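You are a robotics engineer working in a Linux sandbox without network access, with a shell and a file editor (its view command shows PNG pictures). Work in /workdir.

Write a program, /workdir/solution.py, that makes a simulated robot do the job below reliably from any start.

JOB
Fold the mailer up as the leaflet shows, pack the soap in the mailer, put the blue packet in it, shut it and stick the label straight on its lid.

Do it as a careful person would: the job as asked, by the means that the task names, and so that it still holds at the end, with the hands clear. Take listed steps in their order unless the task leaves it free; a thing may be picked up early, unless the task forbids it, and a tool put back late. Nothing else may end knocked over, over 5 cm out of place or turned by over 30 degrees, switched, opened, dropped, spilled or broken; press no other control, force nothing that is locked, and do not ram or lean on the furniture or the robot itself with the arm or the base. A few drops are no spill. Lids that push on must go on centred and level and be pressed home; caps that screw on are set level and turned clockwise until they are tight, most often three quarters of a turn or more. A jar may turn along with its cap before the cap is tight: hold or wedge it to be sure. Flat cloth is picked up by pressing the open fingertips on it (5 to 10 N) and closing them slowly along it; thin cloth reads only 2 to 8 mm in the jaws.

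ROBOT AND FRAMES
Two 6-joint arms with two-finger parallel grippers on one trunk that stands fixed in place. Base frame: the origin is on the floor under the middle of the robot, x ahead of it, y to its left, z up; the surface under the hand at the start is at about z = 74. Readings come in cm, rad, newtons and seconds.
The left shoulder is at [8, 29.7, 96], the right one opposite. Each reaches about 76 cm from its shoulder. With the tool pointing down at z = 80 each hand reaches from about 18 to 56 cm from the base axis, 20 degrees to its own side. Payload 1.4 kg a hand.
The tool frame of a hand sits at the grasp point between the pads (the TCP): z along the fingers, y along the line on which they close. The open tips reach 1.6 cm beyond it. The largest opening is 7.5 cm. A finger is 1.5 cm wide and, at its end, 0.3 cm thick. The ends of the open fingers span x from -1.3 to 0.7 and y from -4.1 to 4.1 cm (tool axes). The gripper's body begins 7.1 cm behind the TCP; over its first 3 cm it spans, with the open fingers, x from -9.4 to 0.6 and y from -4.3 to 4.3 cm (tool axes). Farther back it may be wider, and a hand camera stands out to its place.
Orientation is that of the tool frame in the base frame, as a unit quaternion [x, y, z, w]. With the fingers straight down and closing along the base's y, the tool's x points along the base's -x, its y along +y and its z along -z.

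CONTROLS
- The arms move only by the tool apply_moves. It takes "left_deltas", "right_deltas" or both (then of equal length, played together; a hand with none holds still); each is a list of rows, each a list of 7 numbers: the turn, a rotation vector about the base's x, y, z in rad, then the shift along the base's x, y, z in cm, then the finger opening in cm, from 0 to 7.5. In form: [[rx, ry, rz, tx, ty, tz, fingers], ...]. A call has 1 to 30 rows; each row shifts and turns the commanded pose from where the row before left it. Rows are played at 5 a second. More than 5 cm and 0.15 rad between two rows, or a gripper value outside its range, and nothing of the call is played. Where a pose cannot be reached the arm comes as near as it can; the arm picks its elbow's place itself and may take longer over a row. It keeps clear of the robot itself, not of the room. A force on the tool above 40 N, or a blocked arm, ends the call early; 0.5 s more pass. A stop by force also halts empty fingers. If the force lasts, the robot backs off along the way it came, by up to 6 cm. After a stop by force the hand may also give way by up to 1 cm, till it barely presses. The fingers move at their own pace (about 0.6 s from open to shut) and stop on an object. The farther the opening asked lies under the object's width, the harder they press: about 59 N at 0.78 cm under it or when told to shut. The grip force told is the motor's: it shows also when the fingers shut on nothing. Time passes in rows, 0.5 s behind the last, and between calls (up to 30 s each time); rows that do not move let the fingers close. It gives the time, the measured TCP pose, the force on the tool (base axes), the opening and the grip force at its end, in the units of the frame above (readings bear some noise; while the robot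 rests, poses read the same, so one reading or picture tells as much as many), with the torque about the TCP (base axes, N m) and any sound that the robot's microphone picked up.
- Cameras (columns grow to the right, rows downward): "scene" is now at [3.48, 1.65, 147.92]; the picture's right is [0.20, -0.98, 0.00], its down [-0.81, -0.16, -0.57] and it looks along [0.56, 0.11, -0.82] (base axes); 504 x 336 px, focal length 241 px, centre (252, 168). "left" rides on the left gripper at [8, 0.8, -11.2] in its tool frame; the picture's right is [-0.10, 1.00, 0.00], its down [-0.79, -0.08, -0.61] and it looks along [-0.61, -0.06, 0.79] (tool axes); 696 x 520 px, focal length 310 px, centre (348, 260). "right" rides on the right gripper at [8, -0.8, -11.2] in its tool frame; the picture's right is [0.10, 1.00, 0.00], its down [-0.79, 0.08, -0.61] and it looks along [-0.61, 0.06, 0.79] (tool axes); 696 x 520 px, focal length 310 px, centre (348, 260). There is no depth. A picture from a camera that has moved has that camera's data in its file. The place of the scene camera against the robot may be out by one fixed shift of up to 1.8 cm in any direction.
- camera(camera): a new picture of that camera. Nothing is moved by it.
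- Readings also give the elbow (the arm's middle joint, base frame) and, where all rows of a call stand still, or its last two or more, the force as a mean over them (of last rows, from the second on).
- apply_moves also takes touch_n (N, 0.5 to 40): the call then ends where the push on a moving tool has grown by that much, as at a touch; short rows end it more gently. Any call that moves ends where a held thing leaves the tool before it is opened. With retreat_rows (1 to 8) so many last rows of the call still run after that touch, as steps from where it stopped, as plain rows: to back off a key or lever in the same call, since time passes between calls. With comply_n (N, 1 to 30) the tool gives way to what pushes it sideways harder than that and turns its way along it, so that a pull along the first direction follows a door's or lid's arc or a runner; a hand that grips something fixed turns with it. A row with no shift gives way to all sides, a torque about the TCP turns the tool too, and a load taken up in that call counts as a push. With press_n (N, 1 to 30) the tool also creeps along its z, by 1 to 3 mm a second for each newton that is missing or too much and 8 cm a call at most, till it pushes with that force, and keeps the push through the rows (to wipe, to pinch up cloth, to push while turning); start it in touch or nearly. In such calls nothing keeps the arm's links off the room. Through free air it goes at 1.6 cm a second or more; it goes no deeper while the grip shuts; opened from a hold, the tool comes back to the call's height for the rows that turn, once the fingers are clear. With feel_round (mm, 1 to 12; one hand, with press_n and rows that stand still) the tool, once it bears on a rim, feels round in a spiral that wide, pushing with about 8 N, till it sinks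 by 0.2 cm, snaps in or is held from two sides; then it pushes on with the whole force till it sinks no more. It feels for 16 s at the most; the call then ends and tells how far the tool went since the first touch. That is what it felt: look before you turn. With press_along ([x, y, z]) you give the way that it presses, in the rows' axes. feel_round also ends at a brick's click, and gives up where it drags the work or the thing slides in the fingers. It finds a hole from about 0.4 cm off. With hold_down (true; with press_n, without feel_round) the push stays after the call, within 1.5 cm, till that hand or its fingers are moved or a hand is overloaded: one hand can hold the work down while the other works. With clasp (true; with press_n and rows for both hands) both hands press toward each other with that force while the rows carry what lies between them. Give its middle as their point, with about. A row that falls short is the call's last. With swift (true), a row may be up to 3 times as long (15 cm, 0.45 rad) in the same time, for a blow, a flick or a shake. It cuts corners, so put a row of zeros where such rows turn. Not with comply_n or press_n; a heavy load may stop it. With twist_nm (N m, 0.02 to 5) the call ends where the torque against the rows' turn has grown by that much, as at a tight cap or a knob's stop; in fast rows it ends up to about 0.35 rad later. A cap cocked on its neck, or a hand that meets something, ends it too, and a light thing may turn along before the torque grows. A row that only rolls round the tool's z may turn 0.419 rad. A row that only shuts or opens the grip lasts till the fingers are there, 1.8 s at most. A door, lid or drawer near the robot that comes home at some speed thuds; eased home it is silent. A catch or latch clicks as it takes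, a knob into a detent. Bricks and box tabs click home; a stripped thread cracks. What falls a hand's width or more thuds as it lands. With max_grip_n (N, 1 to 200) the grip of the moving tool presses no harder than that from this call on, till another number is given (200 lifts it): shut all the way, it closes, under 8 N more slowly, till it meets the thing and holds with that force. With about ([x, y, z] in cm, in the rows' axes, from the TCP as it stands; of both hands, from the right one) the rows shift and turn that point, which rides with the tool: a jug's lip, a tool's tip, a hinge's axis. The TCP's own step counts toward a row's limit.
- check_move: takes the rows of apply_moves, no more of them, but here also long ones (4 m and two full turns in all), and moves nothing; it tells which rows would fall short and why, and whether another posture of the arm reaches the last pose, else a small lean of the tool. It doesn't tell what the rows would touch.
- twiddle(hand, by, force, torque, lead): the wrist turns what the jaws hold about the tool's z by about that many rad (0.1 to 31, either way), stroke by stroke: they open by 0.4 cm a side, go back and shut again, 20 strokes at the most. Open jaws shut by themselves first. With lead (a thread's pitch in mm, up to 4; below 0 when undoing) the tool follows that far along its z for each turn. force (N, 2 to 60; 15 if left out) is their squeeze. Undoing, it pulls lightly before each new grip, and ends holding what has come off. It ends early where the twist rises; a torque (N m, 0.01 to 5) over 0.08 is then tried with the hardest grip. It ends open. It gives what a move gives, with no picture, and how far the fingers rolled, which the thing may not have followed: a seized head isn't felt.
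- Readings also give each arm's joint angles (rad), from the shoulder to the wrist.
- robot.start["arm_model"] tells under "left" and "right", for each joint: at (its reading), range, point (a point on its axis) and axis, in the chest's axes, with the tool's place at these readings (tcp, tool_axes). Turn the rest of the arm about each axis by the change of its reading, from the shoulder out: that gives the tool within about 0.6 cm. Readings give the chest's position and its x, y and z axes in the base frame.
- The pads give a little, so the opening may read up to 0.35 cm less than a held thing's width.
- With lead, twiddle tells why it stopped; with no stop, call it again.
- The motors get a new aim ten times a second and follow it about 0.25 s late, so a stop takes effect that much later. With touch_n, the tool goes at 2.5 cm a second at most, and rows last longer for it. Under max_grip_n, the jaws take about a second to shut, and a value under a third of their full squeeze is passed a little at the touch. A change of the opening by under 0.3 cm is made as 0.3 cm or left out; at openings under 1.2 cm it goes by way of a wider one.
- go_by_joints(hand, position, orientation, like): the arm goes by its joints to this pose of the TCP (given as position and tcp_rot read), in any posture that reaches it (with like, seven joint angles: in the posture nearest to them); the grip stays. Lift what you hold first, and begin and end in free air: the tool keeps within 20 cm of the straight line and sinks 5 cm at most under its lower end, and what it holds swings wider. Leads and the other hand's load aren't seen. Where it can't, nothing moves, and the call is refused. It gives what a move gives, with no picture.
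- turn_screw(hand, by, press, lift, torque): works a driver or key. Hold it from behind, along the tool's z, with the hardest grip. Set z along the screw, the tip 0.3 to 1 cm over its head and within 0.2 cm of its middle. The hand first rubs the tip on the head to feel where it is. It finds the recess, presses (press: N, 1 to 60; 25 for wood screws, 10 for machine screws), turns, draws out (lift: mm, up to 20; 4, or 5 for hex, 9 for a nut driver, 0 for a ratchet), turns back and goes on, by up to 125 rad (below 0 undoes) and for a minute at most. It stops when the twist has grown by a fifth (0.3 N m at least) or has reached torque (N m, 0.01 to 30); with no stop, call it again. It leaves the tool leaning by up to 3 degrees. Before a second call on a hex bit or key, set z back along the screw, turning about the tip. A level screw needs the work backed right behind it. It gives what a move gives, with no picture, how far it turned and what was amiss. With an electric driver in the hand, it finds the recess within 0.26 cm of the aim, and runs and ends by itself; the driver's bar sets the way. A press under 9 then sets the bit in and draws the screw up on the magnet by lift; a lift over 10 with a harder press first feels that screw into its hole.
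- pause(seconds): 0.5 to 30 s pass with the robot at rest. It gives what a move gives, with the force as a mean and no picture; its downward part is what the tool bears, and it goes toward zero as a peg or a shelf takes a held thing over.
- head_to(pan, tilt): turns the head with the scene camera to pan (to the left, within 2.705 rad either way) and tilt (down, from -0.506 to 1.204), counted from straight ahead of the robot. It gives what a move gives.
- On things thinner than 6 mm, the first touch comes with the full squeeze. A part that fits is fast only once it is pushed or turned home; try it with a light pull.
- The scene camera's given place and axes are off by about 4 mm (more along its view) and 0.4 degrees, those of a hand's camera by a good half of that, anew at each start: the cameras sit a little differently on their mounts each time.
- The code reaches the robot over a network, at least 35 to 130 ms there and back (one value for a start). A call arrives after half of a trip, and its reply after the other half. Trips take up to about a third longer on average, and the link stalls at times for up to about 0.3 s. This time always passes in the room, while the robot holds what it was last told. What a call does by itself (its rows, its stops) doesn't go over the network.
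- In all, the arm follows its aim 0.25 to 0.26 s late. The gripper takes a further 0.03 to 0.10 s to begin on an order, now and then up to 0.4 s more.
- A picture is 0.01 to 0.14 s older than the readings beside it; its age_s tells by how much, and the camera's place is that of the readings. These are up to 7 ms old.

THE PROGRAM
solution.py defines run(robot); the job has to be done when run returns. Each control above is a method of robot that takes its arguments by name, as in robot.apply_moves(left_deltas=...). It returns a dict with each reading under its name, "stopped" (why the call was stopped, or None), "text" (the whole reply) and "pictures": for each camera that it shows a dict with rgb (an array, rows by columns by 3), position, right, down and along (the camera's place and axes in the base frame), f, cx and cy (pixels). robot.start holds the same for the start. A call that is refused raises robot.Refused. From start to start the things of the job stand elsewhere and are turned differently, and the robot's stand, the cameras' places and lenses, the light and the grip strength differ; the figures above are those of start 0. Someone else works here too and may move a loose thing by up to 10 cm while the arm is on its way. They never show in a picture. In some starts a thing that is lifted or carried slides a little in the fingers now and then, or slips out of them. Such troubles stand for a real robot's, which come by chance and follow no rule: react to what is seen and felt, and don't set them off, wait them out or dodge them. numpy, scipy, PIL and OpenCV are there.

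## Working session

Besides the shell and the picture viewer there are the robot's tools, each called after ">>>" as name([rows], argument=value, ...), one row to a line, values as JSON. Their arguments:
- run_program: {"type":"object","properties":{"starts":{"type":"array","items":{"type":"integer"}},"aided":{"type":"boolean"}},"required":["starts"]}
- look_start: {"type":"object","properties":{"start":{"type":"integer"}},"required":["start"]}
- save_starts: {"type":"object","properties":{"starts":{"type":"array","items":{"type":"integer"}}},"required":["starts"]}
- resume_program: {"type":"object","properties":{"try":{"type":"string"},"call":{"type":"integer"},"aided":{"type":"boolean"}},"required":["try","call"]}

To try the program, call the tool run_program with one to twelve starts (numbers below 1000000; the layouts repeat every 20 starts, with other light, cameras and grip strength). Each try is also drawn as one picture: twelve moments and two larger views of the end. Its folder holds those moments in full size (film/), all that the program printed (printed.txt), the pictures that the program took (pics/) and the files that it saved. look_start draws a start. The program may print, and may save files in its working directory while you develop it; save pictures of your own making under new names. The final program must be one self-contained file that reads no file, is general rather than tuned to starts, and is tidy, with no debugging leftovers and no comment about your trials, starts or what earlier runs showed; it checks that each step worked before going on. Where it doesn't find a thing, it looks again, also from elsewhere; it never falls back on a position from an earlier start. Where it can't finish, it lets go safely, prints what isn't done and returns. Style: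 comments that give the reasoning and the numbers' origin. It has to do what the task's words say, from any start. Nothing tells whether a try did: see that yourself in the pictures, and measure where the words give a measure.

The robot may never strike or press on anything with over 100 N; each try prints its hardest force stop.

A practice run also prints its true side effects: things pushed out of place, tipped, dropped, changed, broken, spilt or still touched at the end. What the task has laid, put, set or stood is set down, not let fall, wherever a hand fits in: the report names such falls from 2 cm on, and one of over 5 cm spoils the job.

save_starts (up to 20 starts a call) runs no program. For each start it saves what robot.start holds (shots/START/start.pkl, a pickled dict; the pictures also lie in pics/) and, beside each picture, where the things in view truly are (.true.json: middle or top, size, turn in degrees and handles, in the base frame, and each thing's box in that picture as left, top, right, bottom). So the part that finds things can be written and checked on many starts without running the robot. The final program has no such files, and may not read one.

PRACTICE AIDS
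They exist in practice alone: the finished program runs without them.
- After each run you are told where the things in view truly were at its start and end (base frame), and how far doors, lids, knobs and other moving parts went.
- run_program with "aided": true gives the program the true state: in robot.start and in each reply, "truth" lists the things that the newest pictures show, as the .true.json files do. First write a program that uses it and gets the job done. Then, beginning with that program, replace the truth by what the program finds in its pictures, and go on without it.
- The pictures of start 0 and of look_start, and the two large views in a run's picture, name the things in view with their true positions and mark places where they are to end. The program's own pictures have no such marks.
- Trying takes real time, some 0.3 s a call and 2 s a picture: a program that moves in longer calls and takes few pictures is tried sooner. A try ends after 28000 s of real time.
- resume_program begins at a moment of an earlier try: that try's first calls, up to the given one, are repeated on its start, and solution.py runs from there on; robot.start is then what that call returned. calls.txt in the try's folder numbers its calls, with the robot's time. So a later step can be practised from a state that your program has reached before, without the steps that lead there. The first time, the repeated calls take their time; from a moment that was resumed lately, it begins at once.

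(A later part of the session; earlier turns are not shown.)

```bash
cd /workdir/dev; cat lib/e_rig.py
```

```text
# --------------------------------------------------------------------------- moving

class Rig:
    """The robot, moved and read in true (calibrated) coordinates."""

    def __init__(self, robot):
        self.robot = robot
        self.left, self.right = Arm("left", robot.start), Arm("right", robot.start)
        self.arms = self.left, self.right
        self.reply = robot.start
        self.scene_fix = np.eye(4)
        self.mailer = None          # the latest estimate of its state
        self.blocks = {}            # other things to keep clear of

    def note(self, reply):
        self.reply = reply
        for arm in self.arms:
            arm.take_reading(reply)
        return reply

    def rows(self, ways, speed):
        """Rows that take each arm through its (pose, gap) waypoints, in step with the other.

        speed is in cm a second; a hand turns 3 degrees in the time that it goes 1 cm.
        """
        rows = {arm: [] for arm in ways}
        ends = {arm: [] for arm in ways}
        last = {arm: (arm.command, arm.gap_command) for arm in ways}
        for k in range(max(map(len, ways.values()))):
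            legs, count = {}, 1
            for arm, way in ways.items():
                T, gap = way[k] if k < len(way) else (None, None)
                A, B = last[arm][0], last[arm][0] if T is None else arm.to_reading(T)
                last[arm] = B, last[arm][1] if gap is None else float(gap)
                legs[arm] = A, B
                d, w = map(np.linalg.norm, step_between(A, B))
                count = max(count, int(np.ceil(max(d / min(speed / 5, 4.8),
                                                   w / min(np.radians(3 * speed / 5), 0.14)))))
            for arm, (A, B) in legs.items():
                d, w = step_between(A, B)
                rows[arm] += [[*map(float, w / count), *map(float, d / count), last[arm][1]]] * count
                ends[arm] += [blend(A, B, (i + 1) / count) for i in range(count)]
        return rows, ends

    def follow(self, ways, speed=10.0, **options):
        """Play the waypoints. Returns why the robot stopped early, or None."""
        rows, ends = self.rows(ways, speed)
        for k in range(0, len(next(iter(rows.values()))), 30):
            part = {arm.name + "_deltas": rows[arm][k:k + 30] for arm in ways}
            stopped = self.note(self.robot.apply_moves(**part, **options))["stopped"]
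            for arm in ways:
                arm.command = arm.reading.copy() if stopped else ends[arm][k:k + 30][-1]
                arm.gap_command = rows[arm][k:k + 30][-1][6]
            if stopped:
                return stopped
        return None

    def go(self, arm, T=None, gap=None, speed=10.0, **options):
        return self.follow({arm: [(T, gap)]}, speed, **options)

    def settle(self, arm, T, within=0.08):
        """In free air: take out what friction and sag leave between the aim and the tool."""
        for _ in range(3):
            if np.linalg.norm(at(arm.here, [0, 0, TIP]) - at(T, [0, 0, TIP])) < within:
                break
            arm.command = blend(arm.command, arm.reading, 0.7)
            self.go(arm, T)

    def swing(self, arm, T, gap=None, start=None):
        """Waypoints to T along which the joints turn evenly, and so stay within their ranges."""
        a = arm.joints(arm.command) if start is None else arm.motor_joints(start)
        b = arm.motor_joints(T)
        count = int(np.abs((b - a) * [1.2, 1.2, 1, 1, 1, 0.8]).max() / 0.1) + 1
        return [(arm.to_true(arm.frames(a + (b - a) * (k + 1) / count)[-1]), gap)
                for k in range(count)]

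    def other(self, arm):
        return self.right if arm is self.left else self.left

    def gaps(self, arm, balls, mailer=None, others=None):
        """name -> each ball's distance from that part of the room.

        mailer and others (the other arm's balls) stand in for how these are now.
        """
        other, mailer = self.other(arm), mailer or self.mailer
        if others is None:
            others = arm_balls(other, other.here, other.gap)
        gaps = {name: block.gaps(balls) for name, block in self.blocks.items()}
        gaps["table"] = balls[:, 2] - balls[:, 3] - TABLE
        # The robot holds a hand back when it comes within about 2 cm of the robot's own parts.
        gaps["trunk"] = TRUNK.gaps(balls) - 2.0
        gaps["arm"] = ball_gaps(balls, others) - 2.0
        if mailer is not None:
            gaps.update(panel_gaps(mailer, balls))
        return gaps

    def choose(self, arm, options, mailers=(), beside=()):
        """The way, out of (cost, way) options, that best keeps its distance and stays in reach.

        mailers are the mailer's states along the way (or, for one pose, while the hand stays
        there), and beside is the other arm's way. The fingertips are meant to touch.
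        """
        other = self.other(arm)
        others = np.vstack([arm_balls(other, T, gap) for T, gap in beside or [(self.rest_pose(other), 0)]])
        mailers = list(mailers) or [self.mailer]
        best, chosen = -np.inf, None
        for cost, way in sorted(options, key=lambda option: option[0]):
            room = min([2.0] + [10 * arm.slack(T) - 0.8 for T, _ in way])
            for k in range(max(len(way), len(mailers))):
                if room - cost <= best:
                    break
                balls = arm_balls(arm, *way[min(k, len(way) - 1)])
                for name, gap in self.gaps(arm, balls, mailers[min(k, len(mailers) - 1)], others).items():
                    room = min(room, (gap + TOUCHING if name in PANELS or name == "table" else gap).min())
            if room - cost > best and room > -0.6:
                best, chosen = room - cost, way
        if chosen is None:
            raise Failed(f"no room for the {arm.name} hand")
        return chosen

    def clearance(self, arm, balls):
        return min(gap.min() for gap in self.gaps(arm, balls).values())

    def route(self, arm, goal, gap):
        """Waypoints of a short way to goal that keeps clear of everything known."""
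        start, gaps = arm.aim, {gap, arm.gap_command}

        def balls(T):
            return np.vstack([arm_balls(arm, T, g) for g in gaps])

        for name, room in self.gaps(arm, arm_balls(arm, goal, gap)).items():
            if room.min() < -0.7:
                raise Failed(f"the {name} is in the {arm.name} hand's way")
        ends = [(T[:3, 3], self.clearance(arm, balls(T))) for T in (start, goal)]

        def leg(A, B):
            """The waypoints, and by how much they come too near to something."""
            way = self.swing(arm, B, gap, A)
            last, worst = A, 0.0
            for T, _ in way:
                for P in (blend(last, T, 0.5), T):
                    wanted = min([2.0] + [room - 0.2 + 0.15 * np.linalg.norm(P[:3, 3] - p) for p, room in ends])
                    worst = max(worst, wanted - self.clearance(arm, balls(P)))
                if worst > 1:
                    break
                last = T
            return way, worst

        def stages(T, outward):
            """Poses over, beside and before T that the hand can go to straight."""
            found = [(T, [], 0.0)]
            for x, y, z in ((0, 0, 6), (0, 7, 3), (-5, 0, 5), (0, 0, 14), (0, 12, 10), (-7, 8, 8), (0, 0, 21),
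                            (0, 20, 6), (-4, 14, 18)):
                S = shift(x, y * arm.side, z) @ T
                if arm.slack(S) > 0.02:
                    found.append((S, *(leg(T, S) if outward else leg(S, T))))
            return [stage for stage in found if stage[2] <= 1]

        best = leg(start, goal)
        if best[1] > 0:
            arriving = stages(goal, False)
            pairs = [(a, b) for a in stages(start, True) for b in arriving][1:]
            pairs.sort(key=lambda pair: 30 * (pair[0][2] + pair[1][2]) + np.linalg.norm(
                np.diff([T[:3, 3] for T in (start, pair[0][0], pair[1][0], goal)], axis=0), axis=1).sum())
            for (A, first, miss_a), (B, last, miss_b) in pairs:
                if max(miss_a, miss_b) < best[1]:
                    middle, miss = leg(A, B)
                    if miss < best[1]:
                        best = first + middle + last, max(miss, miss_a, miss_b)
        if best[1] > 1:
            raise Failed(f"no free way for the {arm.name} hand")
        return best[0]

    def travel(self, arm, T, gap=None, speed=22.0):
        """Go through free air to T."""
        if arm.slack(T) < 0:
            raise Failed(f"a place is out of the {arm.name} hand's reach")
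        gap = arm.gap_command if gap is None else gap
        try:
            way = self.route(arm, T, gap)
        except Failed:
            other = self.other(arm)
            if other.busy:
                raise
            self.follow({other: self.route(other, self.rest_pose(other), other.gap_command)}, speed)
            way = self.route(arm, T, gap)
        if self.follow({arm: way}, speed):
            raise Failed(f"the {arm.name} hand was stopped on its way")
        if np.linalg.norm(arm.command[:3, 3] - arm.reading[:3, 3]) > 0.4:
            # Pressing, and rows that fall short, shift the robot's own count of the command.
            arm.command = arm.reading.copy()
            self.go(arm, T)

    def wait(self, seconds=0.5):
        self.note(self.robot.pause(seconds=seconds))

    def look(self, arm):
        picture = self.robot.camera(camera=arm.name)["pictures"][arm.name]
        reading = camera_pose(picture) @ inv(arm.mount)
        view = View(picture, arm.camera_at(reading))
        view.reading = reading
        return view

    def overview(self):
        picture = self.robot.camera(camera="scene")["pictures"]["scene"]
        return View(picture, camera_pose(picture) @ self.scene_fix)

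    def rest_pose(self, arm):
        """High and to the side: clear of the table's things and of the scene camera's view."""
        return shift(22, 52 * arm.side, 96) @ rz(50 * arm.side) @ DOWN


# --------------------------------------------------------------------------- calibration

def calibration_poses(arm, target, count):
    """Tool poses whose camera looks at the target, with wrist postures as unlike as can be."""
    rng = np.random.default_rng(0)
    options = []
    for _ in range(1500):
        R = rz(rng.uniform(-180, 180)) @ rx(rng.uniform(-35, 35)) @ ry(rng.uniform(-35, 25)) @ DOWN
        sight = R[:3, :3] @ unit([-0.4, 0, 0.92])       # the middle of what the fingers leave free
        T = shift(*(target - rng.uniform(22, 32) * sight - at(R, arm.mount[:3, 3]))) @ R
        hand = at(T, [[0, 0, 0], [10, 0, -12], [-9, 0, -8], [-4, 0, -20]])
        # Over the label feeder, and short of the leaflet that stands behind the blank.
        if T[2, 3] > TABLE + 11 and hand[:, 0].max() < 54 and hand[:, 0].min() > 20 \
                and sight[2] < -0.65 and arm.slack(T) > 0.2:
            options.append(T)
    if len(options) < count:
        raise Failed("the mailer lies out of the hands' reach")
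    postures = np.array([arm.joints(T) * [1.5, 1, 1, 1.5, 1.5, 0.7] for T in options])
    chosen = [int(np.argmax([T[2, 3] - 10 * T[2, 2] for T in options]))]
    while len(chosen) < count:
        chosen.append(int(np.linalg.norm(postures[:, None] - postures[chosen], axis=2).min(1).argmax()))
    return [options[k] for k in sorted(chosen, key=lambda k: postures[k, 5])]


def fit_errors(arms, shots, mailer):
    """Fit the arms' errors and the blank's place to camera poses measured against the blank.

    Each shot is (arm, tool reading, camera pose in the blank's frame, weights). Returns the
    blank and how badly each shot fits.
    """
    def unpack(v):
        errors = {arm: v[3 + 15 * k:18 + 15 * k] * Arm.SPREAD for k, arm in enumerate(arms)}
        return errors, Mailer(mailer["x"] + 3 * v[0], mailer["y"] + 3 * v[1], mailer["yaw"] + 3 * v[2])

    def misses(v):
        errors, blank = unpack(v)
        rows = []
        for arm, reading, camera, weights in shots:
            d, w = step_between(np.eye(4), inv(blank.frame @ camera) @ arm.camera_at(reading, errors[arm]))
            rows.append(weights @ np.r_[d, np.degrees(w)])
        return np.array(rows)

    v = np.concatenate([np.zeros(3)] + [arm.error / Arm.SPREAD for arm in arms])
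    v = least_squares(lambda v: np.r_[misses(v).ravel(), v], v, max_nfev=5).x
    errors, blank = unpack(v)
    for arm in arms:
        arm.error = errors[arm]
    return blank, np.sqrt((misses(v) ** 2).mean(1))


def calibrate(rig):
    """Find the flat blank and use it as a target to learn where hands and cameras truly are."""
    rig.follow({arm: rig.swing(arm, rig.rest_pose(arm), 0) for arm in rig.arms}, 22)
    rig.note(rig.robot.head_to(pan=0.1, tilt=1.05))
    scene = rig.overview()
    told = scene.camera
    blank = find_blank(scene)
    if blank is None:
        raise Failed("no flat mailer in sight")
    blank, _ = fit_mailer([scene], blank, dict(x=2, y=2, yaw=5), (4, 3))
    shots = []
    for arm in rig.arms:
        for T in calibration_poses(arm, at(blank.frame, [0, 4, 0]), 7):
            rig.follow({arm: rig.swing(arm, T) + [(None, None)] * 2}, 22)
            view = rig.look(arm)
            weights = locate_camera(view, blank, (40, 25, 12, 5, 3))
            if weights is not None:
                shots.append((arm, view.reading, inv(blank.frame) @ view.camera, weights))
                if sum(shot[0] is arm for shot in shots) == 1:
                    blank, _ = fit_errors(rig.arms, shots, blank)
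        rig.follow({arm: rig.swing(arm, rig.rest_pose(arm))}, 22)
    blank, misses = fit_errors(rig.arms, shots, blank)
    log("cal", misses, blank["x"], blank["y"], blank["yaw"], "\n", rig.left.error, "\n", rig.right.error)
    locate_camera(scene, blank, (8, 4, 3))
    rig.scene_fix = inv(told) @ scene.camera
    return blank
```

```bash
cd /workdir/dev; cat dbg.py x.py; echo ------; cat e_walls.py; echo -----; cat e_ears.py; echo ----; cat mk.sh dry lg off.py vv.py sheet.py
```

```text
import pickle, os, time
np.set_printoptions(precision=2,suppress=True,linewidth=220)
def log(*a):
    if DRY: return print(*a) if '!!' in str(a[0]) else None
    with open('log.txt','a') as f: print(*[round(float(x),2) if isinstance(x,(float,np.floating)) else x for x in a],file=f)
TN={'front wall':'front','back wall':'back','lid':'lid','tuck flap':'tuck'}
for _s,_t in(('right','+'),('left','-')):
    for _a,_b in(('front ear','front ear'),('back ear','back ear'),('lid wing','wing'),('outer wall','side'),('wall top','rim'),('inner wall','inner')): TN[_s+' '+_a]=_b+_t
def truth(reply):
    o={}; piv={}
    for t in reply.get('truth',[]):
        if t['name']=='mailer': o.update(x=t['centre'][0],y=t['centre'][1],yaw=t['yaw'],tilt=t['tilt'],z=round(t['centre'][2]-74.15,2))
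        elif t['name'][7:] in TN: o[TN[t['name'][7:]]]=t['now']; piv[TN[t['name'][7:]]]=t['pivot']
    if 'x' in o and len(piv)>3 and o['tilt']<2:
        pl=Mailer(0,0,0).changed({k:o[k] for k in piv}).placements(); A=[[0,0]]; B=[[o['x'],o['y']]]
        for k,p in piv.items():
            par,h,_=PANELS[k]; q=par; ok=True
            while q!='floor': ok&=q in piv; q=PANELS[q][0]
            if ok: A.append(at(pl[par],h[:3,3]+[0,15.435 if 'wing' in k else 7.8 if 'back ear' in k else -7.8 if 'front ear' in k else 0,0])[:2]); B.append(p[:2])
        A=np.array(A)@[1,1j]; B=np.array(B)@[1,1j]; r=np.sum((B-B.mean())*np.conj(A-A.mean()))+150*np.exp(1j*np.radians(o['yaw'])); r/=abs(r); c=B.mean()-r*A.mean()
        o.update(x=c.real,y=c.imag,yaw=np.degrees(np.angle(r)))
    return o
def ab(k): return k.replace('front ear','fe').replace('back ear','be')
def fmt(st): return ' '.join(f'{ab(k)}={v:.1f}' if k in('x','y','z','yaw') else f'{ab(k)}={v:.0f}' for k,v in sorted(st.items(),key=lambda kv:(kv[0] not in('x','y','yaw'),kv[0])) if abs(v)>0.55 or k in('x','y'))
def rep(rig,tag,*arms):
    L=rig.reply
    ex=[l[:70] for l in L['text'].split('\n') if not l.startswith(('left','right','time','chest','head'))]
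    s=''
    for a in arms:
        d,w=step_between(a.command,a.reading)
        s+=f" {a.name[0]}:e{np.round(d,2).tolist()} {np.degrees(np.linalg.norm(w)):.1f} F{np.round(a.force).astype(int).tolist()} g{a.gap}".replace(', ',',')
    log(f"{L.get('time')} {tag}{s} | {fmt(truth(L))}",*ex)
CHECK=False; SEEN=set()
class Spy:
    """counts calls and keeps every picture with its truth"""
    def __init__(s,robot,n=0): s._r=robot; s.start=robot.start; s.Refused=robot.Refused; s.n=n; s.cam=None
    def __getattr__(s,k):
        f=getattr(s._r,k)
        def g(**kw):
            if k=='apply_moves' and CHECK:
                s.n+=1; t=s._r.check_move(**{a:b for a,b in kw.items() if 'deltas' in a})['text']
                if t[:40] not in SEEN or 'short' in t: log('   CHECK',t[:300].replace('\n',' ')); SEEN.add(t[:40])
            s.n+=1; r=f(**kw)
            if k=='camera': s.cam=r
            return r
        return g
def keep(rig,tag,**extra):
    if DRY: return print('keep',tag,rig.reply['time'])
    pickle.dump(dict(n=rig.robot.n,fix=rig.scene_fix,ms=rig.mailer and rig.mailer.state,blocks={k:(b.frame,b.size) for k,b in rig.blocks.items()},reply={k:v for k,v in rig.reply.items() if k!='pictures'},arms={a.name:dict(a.__dict__) for a in rig.arms},**extra),open(f'keep_{tag}.pkl','wb')); log('KEEP',tag,'call',rig.robot.n)
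def restore(robot,path):
    d=pickle.load(open('/workdir/runs/'+path,'rb'))
    rig=Rig.__new__(Rig); rig.robot=Spy(robot,d['n']); rig.scene_fix=d['fix']; rig.reply=d['reply']; rig.mailer=Mailer(0,0,0).changed(d['ms']) if d.get('ms') else None; rig.blocks={k:Block(*v) for k,v in d.get('blocks',{}).items()}
    rig.left,rig.right=Arm.__new__(Arm),Arm.__new__(Arm); rig.arms=rig.left,rig.right
    rig.left.busy=rig.right.busy=False
    rig.left.__dict__.update(d['arms']['left']); rig.right.__dict__.update(d['arms']['right'])
    if DRY: robot.bind(rig)
    return rig,d
def snap(rig,arm,tag):
    if DRY: return
    v=rig.look(arm) if arm else rig.overview()
    pickle.dump(dict(rgb=v.rgb.astype(np.uint8),camera=v.camera,f=v.f,cx=v.centre[0]+.5,cy=v.centre[1]+.5,truth=rig.robot.cam.get('truth')),open(f'view_{rig.robot.n:03d}_{tag}.pkl','wb'))
    log('   pic',rig.robot.n,tag,fmt(truth(rig.robot.cam))); return v
def near(rig,arm,T,gap,n=3,skip=()):
    g=rig.gaps(arm,arm_balls(arm,T,gap)); B=np.vstack([HAND_BALLS,np.full((8,5),-30)])
    return f'slack {arm.slack(T):.2f} '+' '.join(f"{ab(k)}:{g[k].min():.1f}@{B[g[k].argmin(),0]:.0f},{TIP-B[g[k].argmin(),2]:.0f}" for k in sorted(g,key=lambda k:g[k].min()) [:n+len(skip)] if k not in skip)
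DRY=False
_follow=Rig.follow
def follow(s,ways,speed=10.0,**o):
    for arm,way in ways.items():
        worst=(9,'')
        for T,g in way:
            if T is None: continue
            g=arm.gap_command if g is None else g
            G=s.gaps(arm,arm_balls(arm,T,g)); G['table']=G['table'][len(HAND_BALLS)-24:]
            for k in G:
                if k not in PANELS and not(k=='arm' and len(ways)>1): worst=min(worst,(G[k].min(),k))
            worst=min(worst,(10*arm.slack(T),'slack'))
        if worst[0]<0:
            import traceback; log(f'   !! {arm.name} {worst[1]} {worst[0]:.1f}',[f'{f.name}:{f.line[:40]}' for f in traceback.extract_stack() if f.name not in('follow','go','do','to','travel')][-1])
    return _follow(s,ways,speed,**o)
Rig.follow=follow
class Fake:
    Refused=Exception; start=None
    def bind(s,rig): s.rig=rig; s.P={a.name:a.command.copy() for a in rig.arms}; s.g={a.name:a.gap_command for a in rig.arms}; s.t=0
    def reply(s,stop=None):
        r=dict(text='',stopped=stop,time=round(s.t))
        for n,T in s.P.items(): r.update({n+'_tcp_rot':Rotation.from_matrix(T[:3,:3]).as_quat(),n+'_position':T[:3,3].copy(),n+'_ft_force':[0,0,0],n+'_finger_gap':s.g[n]})
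        return r
    def pause(s,seconds): s.t+=seconds; return s.reply()
    def apply_moves(s,**k):
        for a in s.rig.arms:
            for r in k.get(a.name+'_deltas',[]):
                T=s.P[a.name]; s.P[a.name]=T=pose(cv2.Rodrigues(np.array(r[:3],float))[0]@T[:3,:3],T[:3,3]+r[3:6]); s.g[a.name]=r[6]; s.t+=.2
                if 'touch_n' in k and s.rig.gaps(a,arm_balls(a,a.to_true(T),r[6]))['table'].min()<0.1: return s.reply('touch')
        s.t+=.6; return s.reply()
def hand(x,y,z,yaw=0,lean=0,pitch=0,gap=0,tip=0.0,finger=0,up=0):
    """finger=1: outer finger's inner face at the point, -1 inner finger"""
    return shift(x,y,z)@rz(yaw)@ry(lean)@rx(pitch)@rz(90)@DOWN@shift(-tip,finger*gap/2,up-TIP),gap
MX=np.diag([-1.,1,1,1]); MY=np.diag([1.,-1,1,1])
def place(m,arm,way):
    return [(None if T is None else m.frame@(T if arm.side<0 else MX@T@MY),g) for T,g in way]
def tipof(m,arm,tip=0,finger=0):
    T=inv(m.frame)@arm.here
    if arm.side>0: T=MX@T@MY
    return at(T,[tip,-finger*arm.gap/2,TIP])
def tm(rig):
    t=truth(rig.reply)
    if 'x' in t: t.update(x=t['x']+0.45,y=t['y']-0.22)
    rig.mailer=(rig.mailer or Mailer(0,0,0)).changed(t); return rig.mailer
def press(rig,arm,n,rows=6):
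    rig.note(rig.robot.apply_moves(**{arm.name+'_deltas':[[0]*6+[arm.gap_command]]*rows},press_n=n,press_along=[0,0,-1],hold_down=True)); rep(rig,'press',arm); tm(rig)
def to(rig,arm,h):
    rig.travel(arm,*place(rig.mailer,arm,[h])[0]); tm(rig)
def do(rig,m,arm,way,speed=4,tag='',**o):
    r=rig.follow({arm:place(m,arm,way)},speed,**o); rep(rig,tag,arm); tm(rig); return r
def pressing(m,points,gap=0,yaws=range(-180,180,15),tilts=((0,12),(7,12),(-7,12),(0,19),(0,6))):
    return [(0.04*np.hypot(lean,pitch-12)+0.15*k,[(m.frame@hand(x,y,.3,yaw,lean,pitch,gap,TOE)[0],gap)]) for k,(x,y) in enumerate(points) for yaw in yaws for lean,pitch in tilts if not(gap and lean)]
def hold(rig,arm,points,beside=(),states=(),gap=0,n=25,up=3):
    (T,_),=rig.choose(arm,pressing(rig.mailer,[(-arm.side*x,y) for x,y in points],gap),[rig.mailer.changed(ch(**s)) for s in states],beside)
    rig.travel(arm,shift(z=up)@T,gap); rig.go(arm,shift(z=0.3)@T,speed=6); press(rig,arm,n); arm.busy=True
def unhold(rig,arm,z=3):
    rig.go(arm,shift(z=z)@arm.aim); arm.command=arm.reading.copy(); arm.busy=False; rep(rig,'unhold'); tm(rig)
def under(rig,arm,panel,finger):
    m=tm(rig); T=inv(m.placements()[panel])@arm.here
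    if arm.side>0: T=MX@T@MY
    return at(T,[[HEEL,-finger*arm.gap/2,TIP],[TOE,-finger*arm.gap/2,TIP]]).ravel()
def drag(rig,goal,p):
    for _ in range(4):
        m=tm(rig); e=np.array(goal)-[m['x'],m['y'],m['yaw']]
        if np.hypot(*e[:2])<1.5 and abs(e[2])<5: break
        e=e*[1.1,1.1,1+3/p[0]]+np.r_[1.0*unit(e[:2]),0]
        ms=[m.changed(dict(zip(('x','y','yaw'),e*t+[m['x'],m['y'],m['yaw']]))) for t in np.linspace(0,1,5)]
        W={}
        for a in rig.arms: W[a]=rig.choose(a,[(c,[(k.frame@inv(m.frame)@w[0][0],0) for k in ms]) for c,w in pressing(m,[(-a.side*p[0],p[1])])],ms,W.get(rig.left,()))
        for a in rig.arms: rig.travel(a,shift(z=3)@W[a][0][0],0); a.busy=True
        rig.follow({a:[(shift(z=.3)@W[a][0][0],0)] for a in rig.arms})
        rig.follow({a:[(None,None)]*5+[(shift(z=.3)@T,0) for T,_ in W[a][1:]]+[(None,None)] for a in rig.arms},4,press_n=5,press_along=[0,0,-1])
        rig.follow({a:[(shift(z=3)@a.here,0)] for a in rig.arms}); rep(rig,'dragged')
        for a in rig.arms: a.command=a.reading.copy(); a.busy=False
        ex(rig,x=goal[0],y=goal[1],yaw=goal[2])
def blocks3(rig):
    rig.blocks=dict(feeder=Block(on_table(59.3,-26,-86),(12,11.8,7.5)),leaflet=Block(on_table(74,-5,0),(8,36,21)))
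def arc(x,y0,r,w,s=1): return x,y0+s*r*np.cos(np.radians(w)),0.15+r*np.sin(np.radians(w))
def flift(rig,arm,E,panel,hinge,angles,holder=None,comp=1.8,clear=0.03,gap=5,lean=8,pitch=0,tw=4,tip=HEEL):
    """E: flat-blank frame on the edge, x outward"""
    m=tm(rig); z0=0; Hg=PANELS[hinge][1]
    def H(d,z,w=0,lean=lean,pitch=pitch,tip=tip,tw=tw,up=0):
        T,g=hand(d,0,z+z0,tw,lean,pitch,gap,tip,1,up); p=at(E,[0,0,0.1])
        return shift(*(at(Hg@rx(w)@inv(Hg),p)-p))@E@T,g
    to(rig,arm,H(0.7,3))
    if not rig.other(arm).busy: holder(place(m,arm,[H(0,0,w) for w in (0,*angles)]+[H(0,0,w,42,12+.4*w) for w in (30,50,70)]))
    rig.follow({arm:place(m,arm,[H(0.7,0.6)])}); rig.settle(arm,place(m,arm,[H(0.7,0.6)])[0][0])
    rig.follow({arm:place(m,arm,[H(0.7,-0.7)])},0.7,touch_n=4)
    z0=tipof(m,arm,tip,1)[2]
    do(rig,m,arm,[H(0.7,clear),H(0.05,clear),H(-comp,clear+0.05*comp)],1.5,f'z0 {z0:.2f} push'); log('    ',under(rig,arm,panel,1))
    for w in angles:
        do(rig,m,arm,[H(-comp,clear+0.05*comp,w)],4,f'w{w}'); u=under(rig,arm,panel,1); log('    ',u)
        if min(u[2],u[5])>0.6: break
    do(rig,m,arm,[H(-comp,0,w*0.75),H(0,0,w*0.6),H(1.5,0,w*0.6)],5,'rel')
    return H
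def ch(**st):
    o={}
    for k,v in st.items():
        k=k.replace('fe','front ear').replace('be','back ear').replace('P','+').replace('M','-')
        for kk in ([k] if k in PANELS or k in('x','y','yaw') else [k+'+',k+'-']): o[kk]=v
    return o
def ex(rig,**st):
    if DRY: rig.mailer=rig.mailer.changed(ch(**st))
def need(rig,**st):
    ex(rig,**st)
    for k,v in ch(**st).items():
        if tm(rig)[k]<0.6*v: raise Failed(k)
def pushing(m,arm,panel,u,v,yaw,lean,pitch,beyond=0.0):
    """shut fingers touching the outer face of a panel, tip over flat point (u,v) (right-hand numbers)"""
    P=m.placements()[panel]
    T=place(m,arm,[hand(0,0,0,yaw,lean,pitch)])[0][0]
    T=shift(*(at(P,[-arm.side*u,v,0])-at(T,[0,0,TIP])))@T
    p=at(inv(P)@T,HAND_BALLS[:,:3]); n,o=PANEL_SIDES[panel]
    over=((p[:,:2]@n.T-o).max(1)<0.5*HAND_BALLS[:,3])&(HAND_BALLS[:,4]!=0)
    return shift(*(P[:3,2]*(beyond-np.max((p[:,2]+HAND_BALLS[:,3])[over],initial=0))))@T,0
------
def run(robot):
    rig,d=restore(robot,'021_start3/keep_drag.pkl'); L,R=rig.arms; m=tm(rig); blocks3(rig)
    for a in rig.arms: unhold(rig,a)
    drag(rig,(33.5,5,-60),(9.5,5))
    for _ in range(3):
        m=tm(rig)
        H=flift(rig,L,shift(7.72,22.9),'tuck','back',(10,25,34),lambda w:hold(rig,R,[(3,0.5),(5,0)],w,[dict(back=65)],7,30)); ex(rig,back=24)
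        U=lambda d,z,w=0: H(d+1,z+1.09,w,42,12+0.4*w,TOE,0,1.5)
        do(rig,m,L,[U(1.5,1),U(1,.15),U(-1.3,.15)],6,'in'); log(under(rig,L,'tuck',1))
        do(rig,m,L,[U(-1.3,.15,w) for w in range(10,71,10)],7,'up'); log(under(rig,L,'tuck',1))
        do(rig,m,L,[U(-1.3,.15,w) for w in (58,46,34,22)]+[U(1.5,0,22),U(3,0,28)],6,'down')
        if tm(rig)['back']>8: break
    need(rig,back=12); m=tm(rig); b=m['back']
    unhold(rig,R,6); keep(rig,'lid')
    def G(d,gap): T,g=hand(*arc(6,5.15,15.55,b,-1),90,-20,15,gap,0,-1,d); return shift(y=-.3)@T,g
    to(rig,R,G(-2,5))
    (T,_),=rig.choose(L,pressing(m,[(-4,17)]),[m.changed(dict(back=0))])
    rig.travel(L,shift(z=8)@T,0); rig.go(L,shift(z=.3)@T,speed=6); rep(rig,'rock'); L.busy=True; snap(rig,R,'a')
    do(rig,m,R,[G(2.9,4.5),G(2.9,3.5)],6,'under'); R.busy=True
    unhold(rig,L,9)
    do(rig,m,R,[(None,0)]*6,4,'pinch',max_grip_n=25); snap(rig,R,'a')
    A=lambda w,g=0,r=2.3: hand(*arc(6,-5.15,r,w,-1),90,w-90,15,g)
    m=m.changed(dict(zip('xy',at(m.frame,[0,G(2.9,3.5)[0][1,3]-A(70)[0][1,3],0]))))
    m0=tm(rig); m=m.changed(dict(zip('xy',at(m.frame,[0,1.5,0]))))
    do(rig,m,R,[A(70),A(88)],6,'up'); log(under(rig,R,'front',0),m['x'],m['y']); ex(rig,front=88)
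    A=lambda w: hand(*arc(6,-5.15,np.interp(w,[90,125],[2.3,4.0]),w,-1),90,-5,np.interp(w,[90,120],[15,22]),np.interp(w,[90,105],[2.5,4]),0,-1)
    hold(rig,L,[(2,1),(4,1),(6,1),(7.5,3)],place(m,R,[A(w) for w in(90,110,148)])); m=tm(rig)
    for w in(100,115,130,140,148):
        do(rig,m,R,[A(w-7),A(w)],4,f'w{w}')
    rig.wait(20); snap(rig,L,'a')
    do(rig,m,R,[A(w) for w in range(140,60,-10)]+[(shift(z=5)@A(70)[0],3)],6,'rel'); R.busy=False; need(rig,front=80); unhold(rig,L,7); keep(rig,'front'); m=tm(rig)
    B=lambda w,x=5.5: hand(*arc(x,5.15,15.6,w),0,np.interp(w,[30,130],[48,8]),np.interp(w,[30,80],[15,0]),0,TOE)
    to(rig,L,hand(11,21.5,4,0,48,15,0,TOE)); hold(rig,R,[(17.5,0),(18.5,-2)],place(m,L,[B(w) for w in(60,90,120,148)]),[dict(back=w) for w in range(60,141,10)],2.5); m=tm(rig)
    do(rig,m,L,[hand(9.5,22,2,0,48,15,0,TOE),hand(5.5,22,2,0,48,15,0,TOE)],6,'in')
    for w in(30,45,60,90,120,140,148):
        do(rig,m,L,[B(w-9),B(w)],7,f'w{w}')
    rig.wait(20); snap(rig,None,'a')
    do(rig,m,L,[B(w) for w in range(140,60,-10)],8,'rel'); need(rig,back=80); unhold(rig,R); snap(rig,None,'a'); rig.wait(); tm(rig); keep(rig,'back')
    drag(rig,(37,5,-90),(18,0)); snap(rig,None,'a'); rig.wait(); tm(rig); keep(rig,'walls')
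-----
def run(robot):
    rig,d=restore(robot,'030_start3/keep_lid.pkl'); L,R=rig.arms; m=tm(rig); b=m['back']
    def G(d,gap,out=0,lean=-20): T,g=hand(*arc(6,5.15,15.55,b,-1),90,lean,15,gap,0,-1,d); return shift(y=-out)@T,g
    to(rig,R,G(-2,4,1.2,-10))
    (T,_),=rig.choose(L,pressing(m,[(-4,17)]),[m.changed(dict(back=0))])
    rig.travel(L,shift(*(m.frame[:3,1]*-1.0+8*UP))@T,0); rig.go(L,shift(z=.3)@T,speed=6); rep(rig,'rock'); L.busy=True
    do(rig,m,R,[G(0.8,4,1.2,-10),G(2.7,3.8,0.2)],6,'under'); R.busy=True
    unhold(rig,L,9); to(rig,L,hand(22,12,12,0,20,15))
    do(rig,m,R,[(None,0)]*4,4,'pinch',max_grip_n=25); assert DRY or R.gap>0.15
    A=lambda w,g=0,r=3.1,x=6,p=15: hand(*arc(x,-5.15,r,w,-1),90,w-90,p,g)
    m=m.changed(dict(zip('xy',at(m.frame,[0,1.5,0]))))
    do(rig,m,R,[A(70),A(95)],6,'up'); log(under(rig,R,'front',0))
    m=m.changed(dict(x=34.5,y=5,yaw=-99)); do(rig,m,R,[A(95),A(115),A(80)],8,'carry')
    do(rig,m,R,[A(80,4),(None,None),(None,None),A(80,4,8,4,35)],8,'rel'); ex(rig,x=34.5,y=5,yaw=-99,front=58); snap(rig,R,'a'); m=tm(rig)
    A2=lambda w,g=0,r=2.3: A(w,g,r,4,35)
    do(rig,m,R,[A2(75,4,6),A2(75,3),(None,0),(None,0),(None,0)],6,'pinch'); log(under(rig,R,'front',0))
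    for w in(100,125,140,148):
        do(rig,m,R,[A2(w-8),A2(w)],6,f'w{w}')
    rig.wait(20); snap(rig,L,'a')
    do(rig,m,R,[A2(w) for w in (130,110,88)],6,'back'); do(rig,m,R,[A2(88,3),(None,None),(None,None),A2(88,3,8)],6,'rel'); R.busy=False; need(rig,front=80); keep(rig,'front'); m=tm(rig)
    B=lambda w,x=5.5: hand(*arc(x,5.15,15.6,w),0,np.interp(w,[30,130],[48,8]),np.interp(w,[30,80],[15,0]),0,TOE)
    to(rig,L,hand(11,21.5,4,0,48,15,0,TOE)); hold(rig,R,[(17.5,0),(18.5,-2)],place(m,L,[B(w) for w in(60,90,120,148)]),[dict(back=w) for w in range(60,141,10)],2.5); m=tm(rig)
    do(rig,m,L,[hand(9.5,22,2,0,48,15,0,TOE),hand(5.5,22,2,0,48,15,0,TOE)]+[B(w) for w in range(27,148,10)],8,'over')
    rig.wait(20); snap(rig,None,'a')
    do(rig,m,L,[B(w) for w in range(140,60,-10)],8,'rel'); need(rig,back=80); unhold(rig,R); rig.wait(); tm(rig); keep(rig,'back')
    for arm,tag in((L,'-'),(R,'+')):
        ways={}
        def plan(ear):
            m=tm(rig); ws=[-25,*range(0,150,18)]; ms=[m.changed({ear+tag:w}) for w in ws]
            v=7.2 if 'back' in ear else -7.2
            starts=[(45,35,20),(60,30,25),(75,15,30),(30,40,20)] if v>0 else [(90,0,22),(60,0,22),(30,0,25),(0,0,25)]
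            ends=[(90,-20,25),(75,-15,30),(60,-15,35),(0,0,32)] if v>0 else [(90,0,22),(60,0,22),(30,0,15),(0,0,15)]
            opts=[(0.1*(i+j),[pushing(k,arm,ear+tag,12.5,v,*np.array(a)+np.clip(w/70,0,1)*(np.array(b)-a)) for k,w in zip(ms,ws)]) for i,a in enumerate(starts) for j,b in enumerate(ends)]
            return rig.choose(arm,opts,ms)
        hold(rig,rig.other(arm),[(17.5,0),(18.5,-2)],plan('back ear')+plan('front ear'),gap=4,n=20)
        for ear in('back ear','front ear'):
            way=plan(ear); rig.travel(arm,*way[0]); rep(rig,ear)
            rig.follow({arm:way[1:]},7); rep(rig,'in',arm); snap(rig,arm,'a'); rig.wait(8)
            rig.follow({arm:way[:4:-1]},8); rep(rig,'rel'); ex(rig,**{ear+tag:78}); tm(rig)
            rig.go(arm,shift(*(rig.mailer.frame[:3,:3]@[-2*arm.side,-1 if "back" in ear else 2,5]))@arm.aim); rep(rig,'up'); tm(rig); snap(rig,arm,'a')
        unhold(rig,rig.other(arm))
    snap(rig,None,'a'); rig.wait(); tm(rig); keep(rig,'ears')
----
#!/bin/bash
cd /workdir; cat dev/lib/*.py dev/dbg.py "$@" > solution.py; python3 -c "import ast;ast.parse(open('solution.py').read())"
#!/bin/bash
cd /workdir; dev/mk.sh dev/x.py dev/e.py; python3 -c "
import solution as s; s.DRY=True; s.run(s.Fake())" 2>&1 | grep -v '^ *[~^]*$' | tail -${1:-25} | cut -c1-200
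#!/bin/bash
cd /workdir; d=$(ls -d runs/* | tail -1); echo $d; cat $d/log.txt | tail -n ${1:-200} | cut -c1-${2:-250}; tail -n 8 $d/printed.txt
import sys;sys.path.insert(0,'/workdir')
from solution import *
class FR: start=None; Refused=Exception
rig,d=restore(FR,'021_start3/keep_drag.pkl'); L,R=rig.arms
for a in rig.arms: a.error=np.zeros(15)
def put(arm,h):
    T,g=place(rig.mailer,arm,[h])[0] if h else (rig.rest_pose(arm),0); arm.reading=arm.to_reading(T); arm.command=arm.reading.copy(); arm.gap=arm.gap_command=g
def chk(tag,arm,h,n=4,skip=(),**st):
    old=rig.mailer; rig.mailer=old.changed(ch(**st)); print(tag,near(rig,arm,*place(old,arm,[h])[0],n,skip)); rig.mailer=old
def ch(**st):
    o={}
    for k,v in st.items():
        k=k.replace('fe','front ear').replace('be','back ear').replace('P','+').replace('M','-')
        for kk in ([k] if k in PANELS or k in('x','y','yaw') else [k+'+',k+'-']): o[kk]=v
    return o
def setm(x,y,yaw,**st): rig.mailer=Mailer(x,y,yaw).changed(ch(**st))
setm(30,4,-80); put(L,None); put(R,None)
import sys;sys.path.insert(0,'/workdir')
from solution import *
import glob
from PIL import Image
def lv(run,n,start=''):
    f=sorted(glob.glob(f'/workdir/runs/{run:03d}_*{start}/view_{n:03d}*' if isinstance(n,int) else f'/workdir/runs/{run:03d}_*{start}/view_*{n}.pkl'))[0]
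    return lf(f)
def lf(f):
    d=pickle.load(open(f,'rb')); v=View(d,d['camera']); v.truth=truth(dict(truth=d['truth'] or [])); v.things={t['name']:t for t in d['truth'] or []}; v.file=f; return v
def sv(im,n='a'): Image.fromarray(np.clip(im,0,255).astype(np.uint8)).save(f'/workdir/v/{n}.png')
import sys,glob,os
from PIL import Image,ImageDraw
# usage: sheet.py run out cols scale [names...]   (hand pictures are turned upright)
run=glob.glob(f'/workdir/runs/{int(sys.argv[1]):03d}_*')[0]; out=sys.argv[2]; cols=int(sys.argv[3]); sc=float(sys.argv[4])
fs=[]
for n in sys.argv[5:]: fs+=sorted(glob.glob(f'{run}/pics/{n}*.png'))
if not sys.argv[5:]: fs=[f for f in sorted(glob.glob(f'{run}/pics/*.png')) if '/000_' not in f]
ims=[Image.open(f) for f in fs]
w=int(max(i.width for i in ims)*sc);h=int(max(i.height for i in ims)*sc)
W=Image.new('RGB',(w*cols,h*((len(fs)+cols-1)//cols)))
for i,(f,im) in enumerate(zip(fs,ims)):
    if 'scene' not in f: im=im.rotate(180)
    k=min(w/im.width,h/im.height); im=im.resize((int(im.width*k),int(im.height*k)),Image.LANCZOS)
    ImageDraw.Draw(im).text((3,3),os.path.basename(f),fill=(255,255,0)); W.paste(im,(w*(i%cols),h*(i//cols)))
W.save('/workdir/v/'+out+'.png'); print([os.path.basename(f) for f in fs])
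```

View /workdir/start0/pics/000_scene.png

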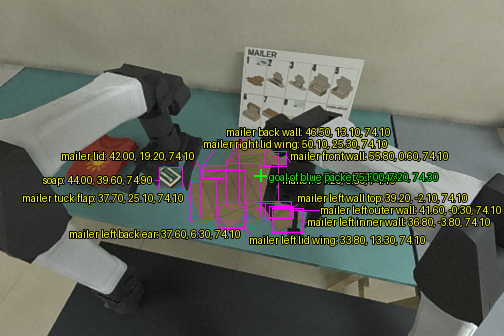

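```bash
cd /workdir; ls v | head -50; ls runs/032_start3; cat runs/032_start3/log.txt | cut -c1-220 | head -60
```

```text
a.png
b.png
blank.png
leaf.png
scenes0.png
scenes1.png
calls.txt
film
film.png
keep_back.pkl
keep_ears.pkl
keep_front.pkl
log.txt
pics
printed.txt
solution.py
view_111_a.pkl
view_118_a.pkl
view_130_a.pkl
view_140_a.pkl
view_144_a.pkl
view_147_a.pkl
view_151_a.pkl
view_158_a.pkl
view_162_a.pkl
view_165_a.pkl
view_169_a.pkl
view_171_a.pkl
221.6 rock | x=33.0 y=5.1 yaw=-64.0 back=24 tilt=24 tuck=1 z=2.1
223.4 under r:e[-0.04,0.19,0.23] 0.9 F[1,1,1] g3.71 | x=33.3 y=5.3 yaw=-63.0 back=24 tilt=23 tuck=1 z=2.0
225.1 unhold | x=33.3 y=5.3 yaw=-63.0 back=24 tilt=24 tuck=1 z=2.1
235.6 pinch r:e[0.79,0.74,0.65] 2.3 F[0,-2,2] g0.28 | x=33.2 y=5.5 yaw=-64.0 back=22 front=52 side+=1 tilt=14 z=1.2
238.3 up r:e[0.32,0.47,0.36] 1.5 F[-2,-1,2] g0.28 | x=34.6 y=5.6 yaw=-63.0 back=22 front=91 side+=1 tilt=2
[ 4.6  -8.83  0.12  6.09 -8.41  0.1 ]
243.1 carry r:e[0.32,0.29,0.28] 1.0 F[1,2,0] g0.28 | x=34.5 y=4.8 yaw=-98.7 back=22 front=78 side+=1
245.7 rel r:e[0.02,0.06,0.22] 0.5 F[-1,-1,0] g3.98 | x=34.9 y=4.8 yaw=-99.0 back=22 front=54 side+=1 tilt=22 z=1.9
   pic 111 a x=34.9 y=4.8 yaw=-99.0 back=22 front=54 side+=1 tilt=22 z=1.9
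250.5 pinch r:e[0.17,0.22,0.28] 0.7 F[0,0,0] g0.24 | x=34.7 y=4.9 yaw=-99.0 back=22 front=65 side+=1 tilt=10 z=0.8
[ 3.12 -8.02  1.07  4.37 -7.13  0.92]
252.7 w100 r:e[0.17,0.34,0.38] 0.9 F[-1,0,1] g0.24 | x=35.3 y=5.1 yaw=-98.0 back=22 front=88 side+=1 tilt=11 z=1.1
255.0 w125 r:e[-0.11,0.53,1.09] 2.1 F[-3,0,13] g0.3 | x=35.8 y=5.1 yaw=-100.0 back=22 front=110 fe+=-1 side+=2 side-=1 tilt=14 z=1.2
256.7 w140 r:e[-0.09,0.67,2.76] 4.4 F[3,-1,28] g0.54 | x=36.3 y=5.1 yaw=-101.0 back=24 front=114 fe+=-2 side+=3 side-=1 tilt=23 z=2.0
258.6 w148 r:e[0.06,0.85,2.96] 5.5 F[2,-3,22] g0.48 | x=36.3 y=5.2 yaw=-102.0 back=24 front=124 fe+=-5 side+=4 side-=1 tilt=23 z=2.0
   pic 118 a x=36.3 y=5.3 yaw=-102.0 back=24 front=128 fe+=-6 fe-=-1 side+=4 side-=1 tilt=20 z=1.8
283.7 back r:e[0.23,0.25,0.24] 0.9 F[0,1,0] g0.25 | x=35.2 y=4.9 yaw=-99.0 back=24 front=80 fe+=-1 fe-=-1 side+=1 side-=1 tilt=8 z=0.8
286.1 rel r:e[0.1,0.17,0.22] 0.7 F[0,-1,0] g3.05 | x=35.0 y=4.8 yaw=-100.0 back=24 front=74 fe+=-1 fe-=-1 side+=1 side-=1 tilt=24 z=2.1
KEEP front call 120
303.8 press r:e[-0.25,-0.08,-0.38] 0.9 F[1,-3,26] g2.64 | x=34.4 y=4.9 yaw=-99.6 back=24 front=73 fe+=-1 side-=1 tuck=1
311.7 over l:e[0.33,-0.23,0.33] 1.0 F[2,-1,1] g0.0 | x=34.4 y=4.9 yaw=-99.8 back=137 be+=-2 front=73 fe+=-1 fe-=-1 lid=13 tuck=1
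   pic 130 a x=34.4 y=4.9 yaw=-99.7 be+=-5 front=73 fe+=-1 fe-=-1 lid=12 tuck=1
336.3 rel l:e[-0.1,0.06,0.26] 0.6 F[-3,1,0] g0.0 | x=34.4 y=4.9 yaw=-99.5 back=81 be+=-1 be-=-1 fe+=-1 lid=1 tuck=1
337.4 unhold | x=34.4 y=4.9 yaw=-99.6 back=81 be+=-1 be-=-1 fe+=-1 lid=1 tuck=1
KEEP back call 133
343.9 press r:e[0.02,0.0,-0.33] 0.7 F[-1,-1,19] g4.04 | x=34.4 y=4.9 yaw=-99.6 back=81 be+=-1 be-=-1 fe+=-1 lid=1 tuck=1
348.1 back ear | x=34.4 y=4.9 yaw=-99.7 back=81 be+=-1 be-=-1 fe+=-1
353.4 in l:e[0.9,1.04,0.33] 5.8 F[0,8,4] g0.0 | x=36.1 y=4.1 yaw=-106.0 be+=-1 be-=2 fe+=-1 fe-=-1 side+=3 tilt=3 wing-=116
   pic 140 a x=36.1 y=4.1 yaw=-106.0 be+=-1 be-=2 fe+=-1 fe-=-1 side+=3 tilt=3 wing-=117
364.1 rel | x=36.1 y=4.1 yaw=-105.9 be+=-1 be-=2 fe+=-1 fe-=-1 wing-=71
365.3 up | x=36.1 y=4.1 yaw=-105.9 be+=-1 be-=2 fe+=-1 fe-=-1 wing-=71
   pic 144 a x=36.1 y=4.1 yaw=-105.9 be+=-1 be-=2 fe+=-1 fe-=-1 wing-=71
370.1 front ear | x=36.1 y=4.1 yaw=-105.9 be+=-1 front=73 fe+=-1 fe-=-1
373.0 in l:e[0.01,0.35,-0.18] 1.8 F[1,1,0] g0.0 | x=36.2 y=4.1 yaw=-106.1 be+=-1 be-=2 front=78 fe+=-1 fe-=144 rim-=1 wing-=71
   pic 147 a x=36.2 y=4.1 yaw=-106.1 be+=-1 be-=2 front=77 fe+=-1 fe-=144 rim-=1 wing-=71
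383.4 rel | x=36.2 y=4.1 yaw=-106.1 be+=-1 be-=2 fe+=-1 fe-=86 inner-=1 rim-=1 wing-=71
384.7 up | x=36.2 y=4.1 yaw=-106.1 be+=-1 be-=2 fe+=-1 fe-=86 inner-=1 rim-=1 wing-=71
   pic 151 a x=36.2 y=4.1 yaw=-106.1 be+=-1 be-=2 fe+=-1 fe-=86 inner-=1 rim-=1 wing-=71
385.9 unhold | x=36.2 y=4.1 yaw=-106.1 be+=-1 be-=2 fe+=-1 fe-=86 inner-=1 rim-=1 wing-=71
394.7 press l:e[-0.3,-0.03,-0.57] 0.5 F[0,0,20] g4.01 | x=36.2 y=4.1 yaw=-106.1 be+=-1 be-=2 fe+=-1 fe-=86
400.1 back ear | x=36.2 y=4.1 yaw=-106.1 back=77 be+=-1 be-=2 fe-=86
405.4 in r:e[-0.19,-0.29,0.21] 1.0 F[0,-3,1] g0.0 | x=37.9 y=4.4 yaw=-101.0 back=78 be+=8 be-=2 front=73 fe+=-1 fe-=85 rim-=1 side-=3 tilt=4 z=0.8
   pic 158 a x=37.9 y=4.4 yaw=-101.0 back=78 be+=8 be-=2 front=73 fe+=-1 fe-=85 rim-=1 side-=3 tilt=4 wing+=121 z=0.8
415.8 rel | x=37.8 y=4.3 yaw=-100.8 be+=8 be-=2 front=73 fe+=-1 fe-=85 wing+=70
417.1 up | x=37.9 y=4.3 yaw=-100.8 be+=8 be-=2 fe+=-1 fe-=85 wing+=70 wing-=71
   pic 162 a x=37.9 y=4.3 yaw=-100.8 be+=8 be-=2 fe+=-1 fe-=85 wing+=70
422.3 front ear | x=37.8 y=4.3 yaw=-100.8 be-=2 front=73 fe+=-1 fe-=85 wing-=71
425.1 in r:e[-0.38,-0.25,0.2] 1.7 F[-1,-2,0] g0.0 | x=37.9 y=4.3 yaw=-100.6 be+=8 be-=2 front=77 fe+=144 fe-=85 wing+=70
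   pic 165 a x=37.9 y=4.3 yaw=-100.6 be+=8 be-=2 front=77 fe+=144 fe-=85 wing+=70
435.6 rel | x=37.9 y=4.3 yaw=-100.6 be+=8 be-=2 front=73 fe+=86 fe-=85 wing+=70
436.8 up | x=37.9 y=4.3 yaw=-100.6 be+=8 be-=2 fe+=85 fe-=85 wing+=70 wing-=70
   pic 169 a x=37.9 y=4.3 yaw=-100.6 be+=8 be-=2 fe+=85 fe-=85 wing+=70 wing-=70
438.1 unhold | x=37.9 y=4.3 yaw=-100.6 be+=8 be-=2 fe+=85 fe-=85 wing+=70 wing-=70
   pic 171 a x=37.9 y=4.3 yaw=-100.6 be+=8 be-=2 fe+=85 fe-=85 wing+=70
KEEP ears call 172
```

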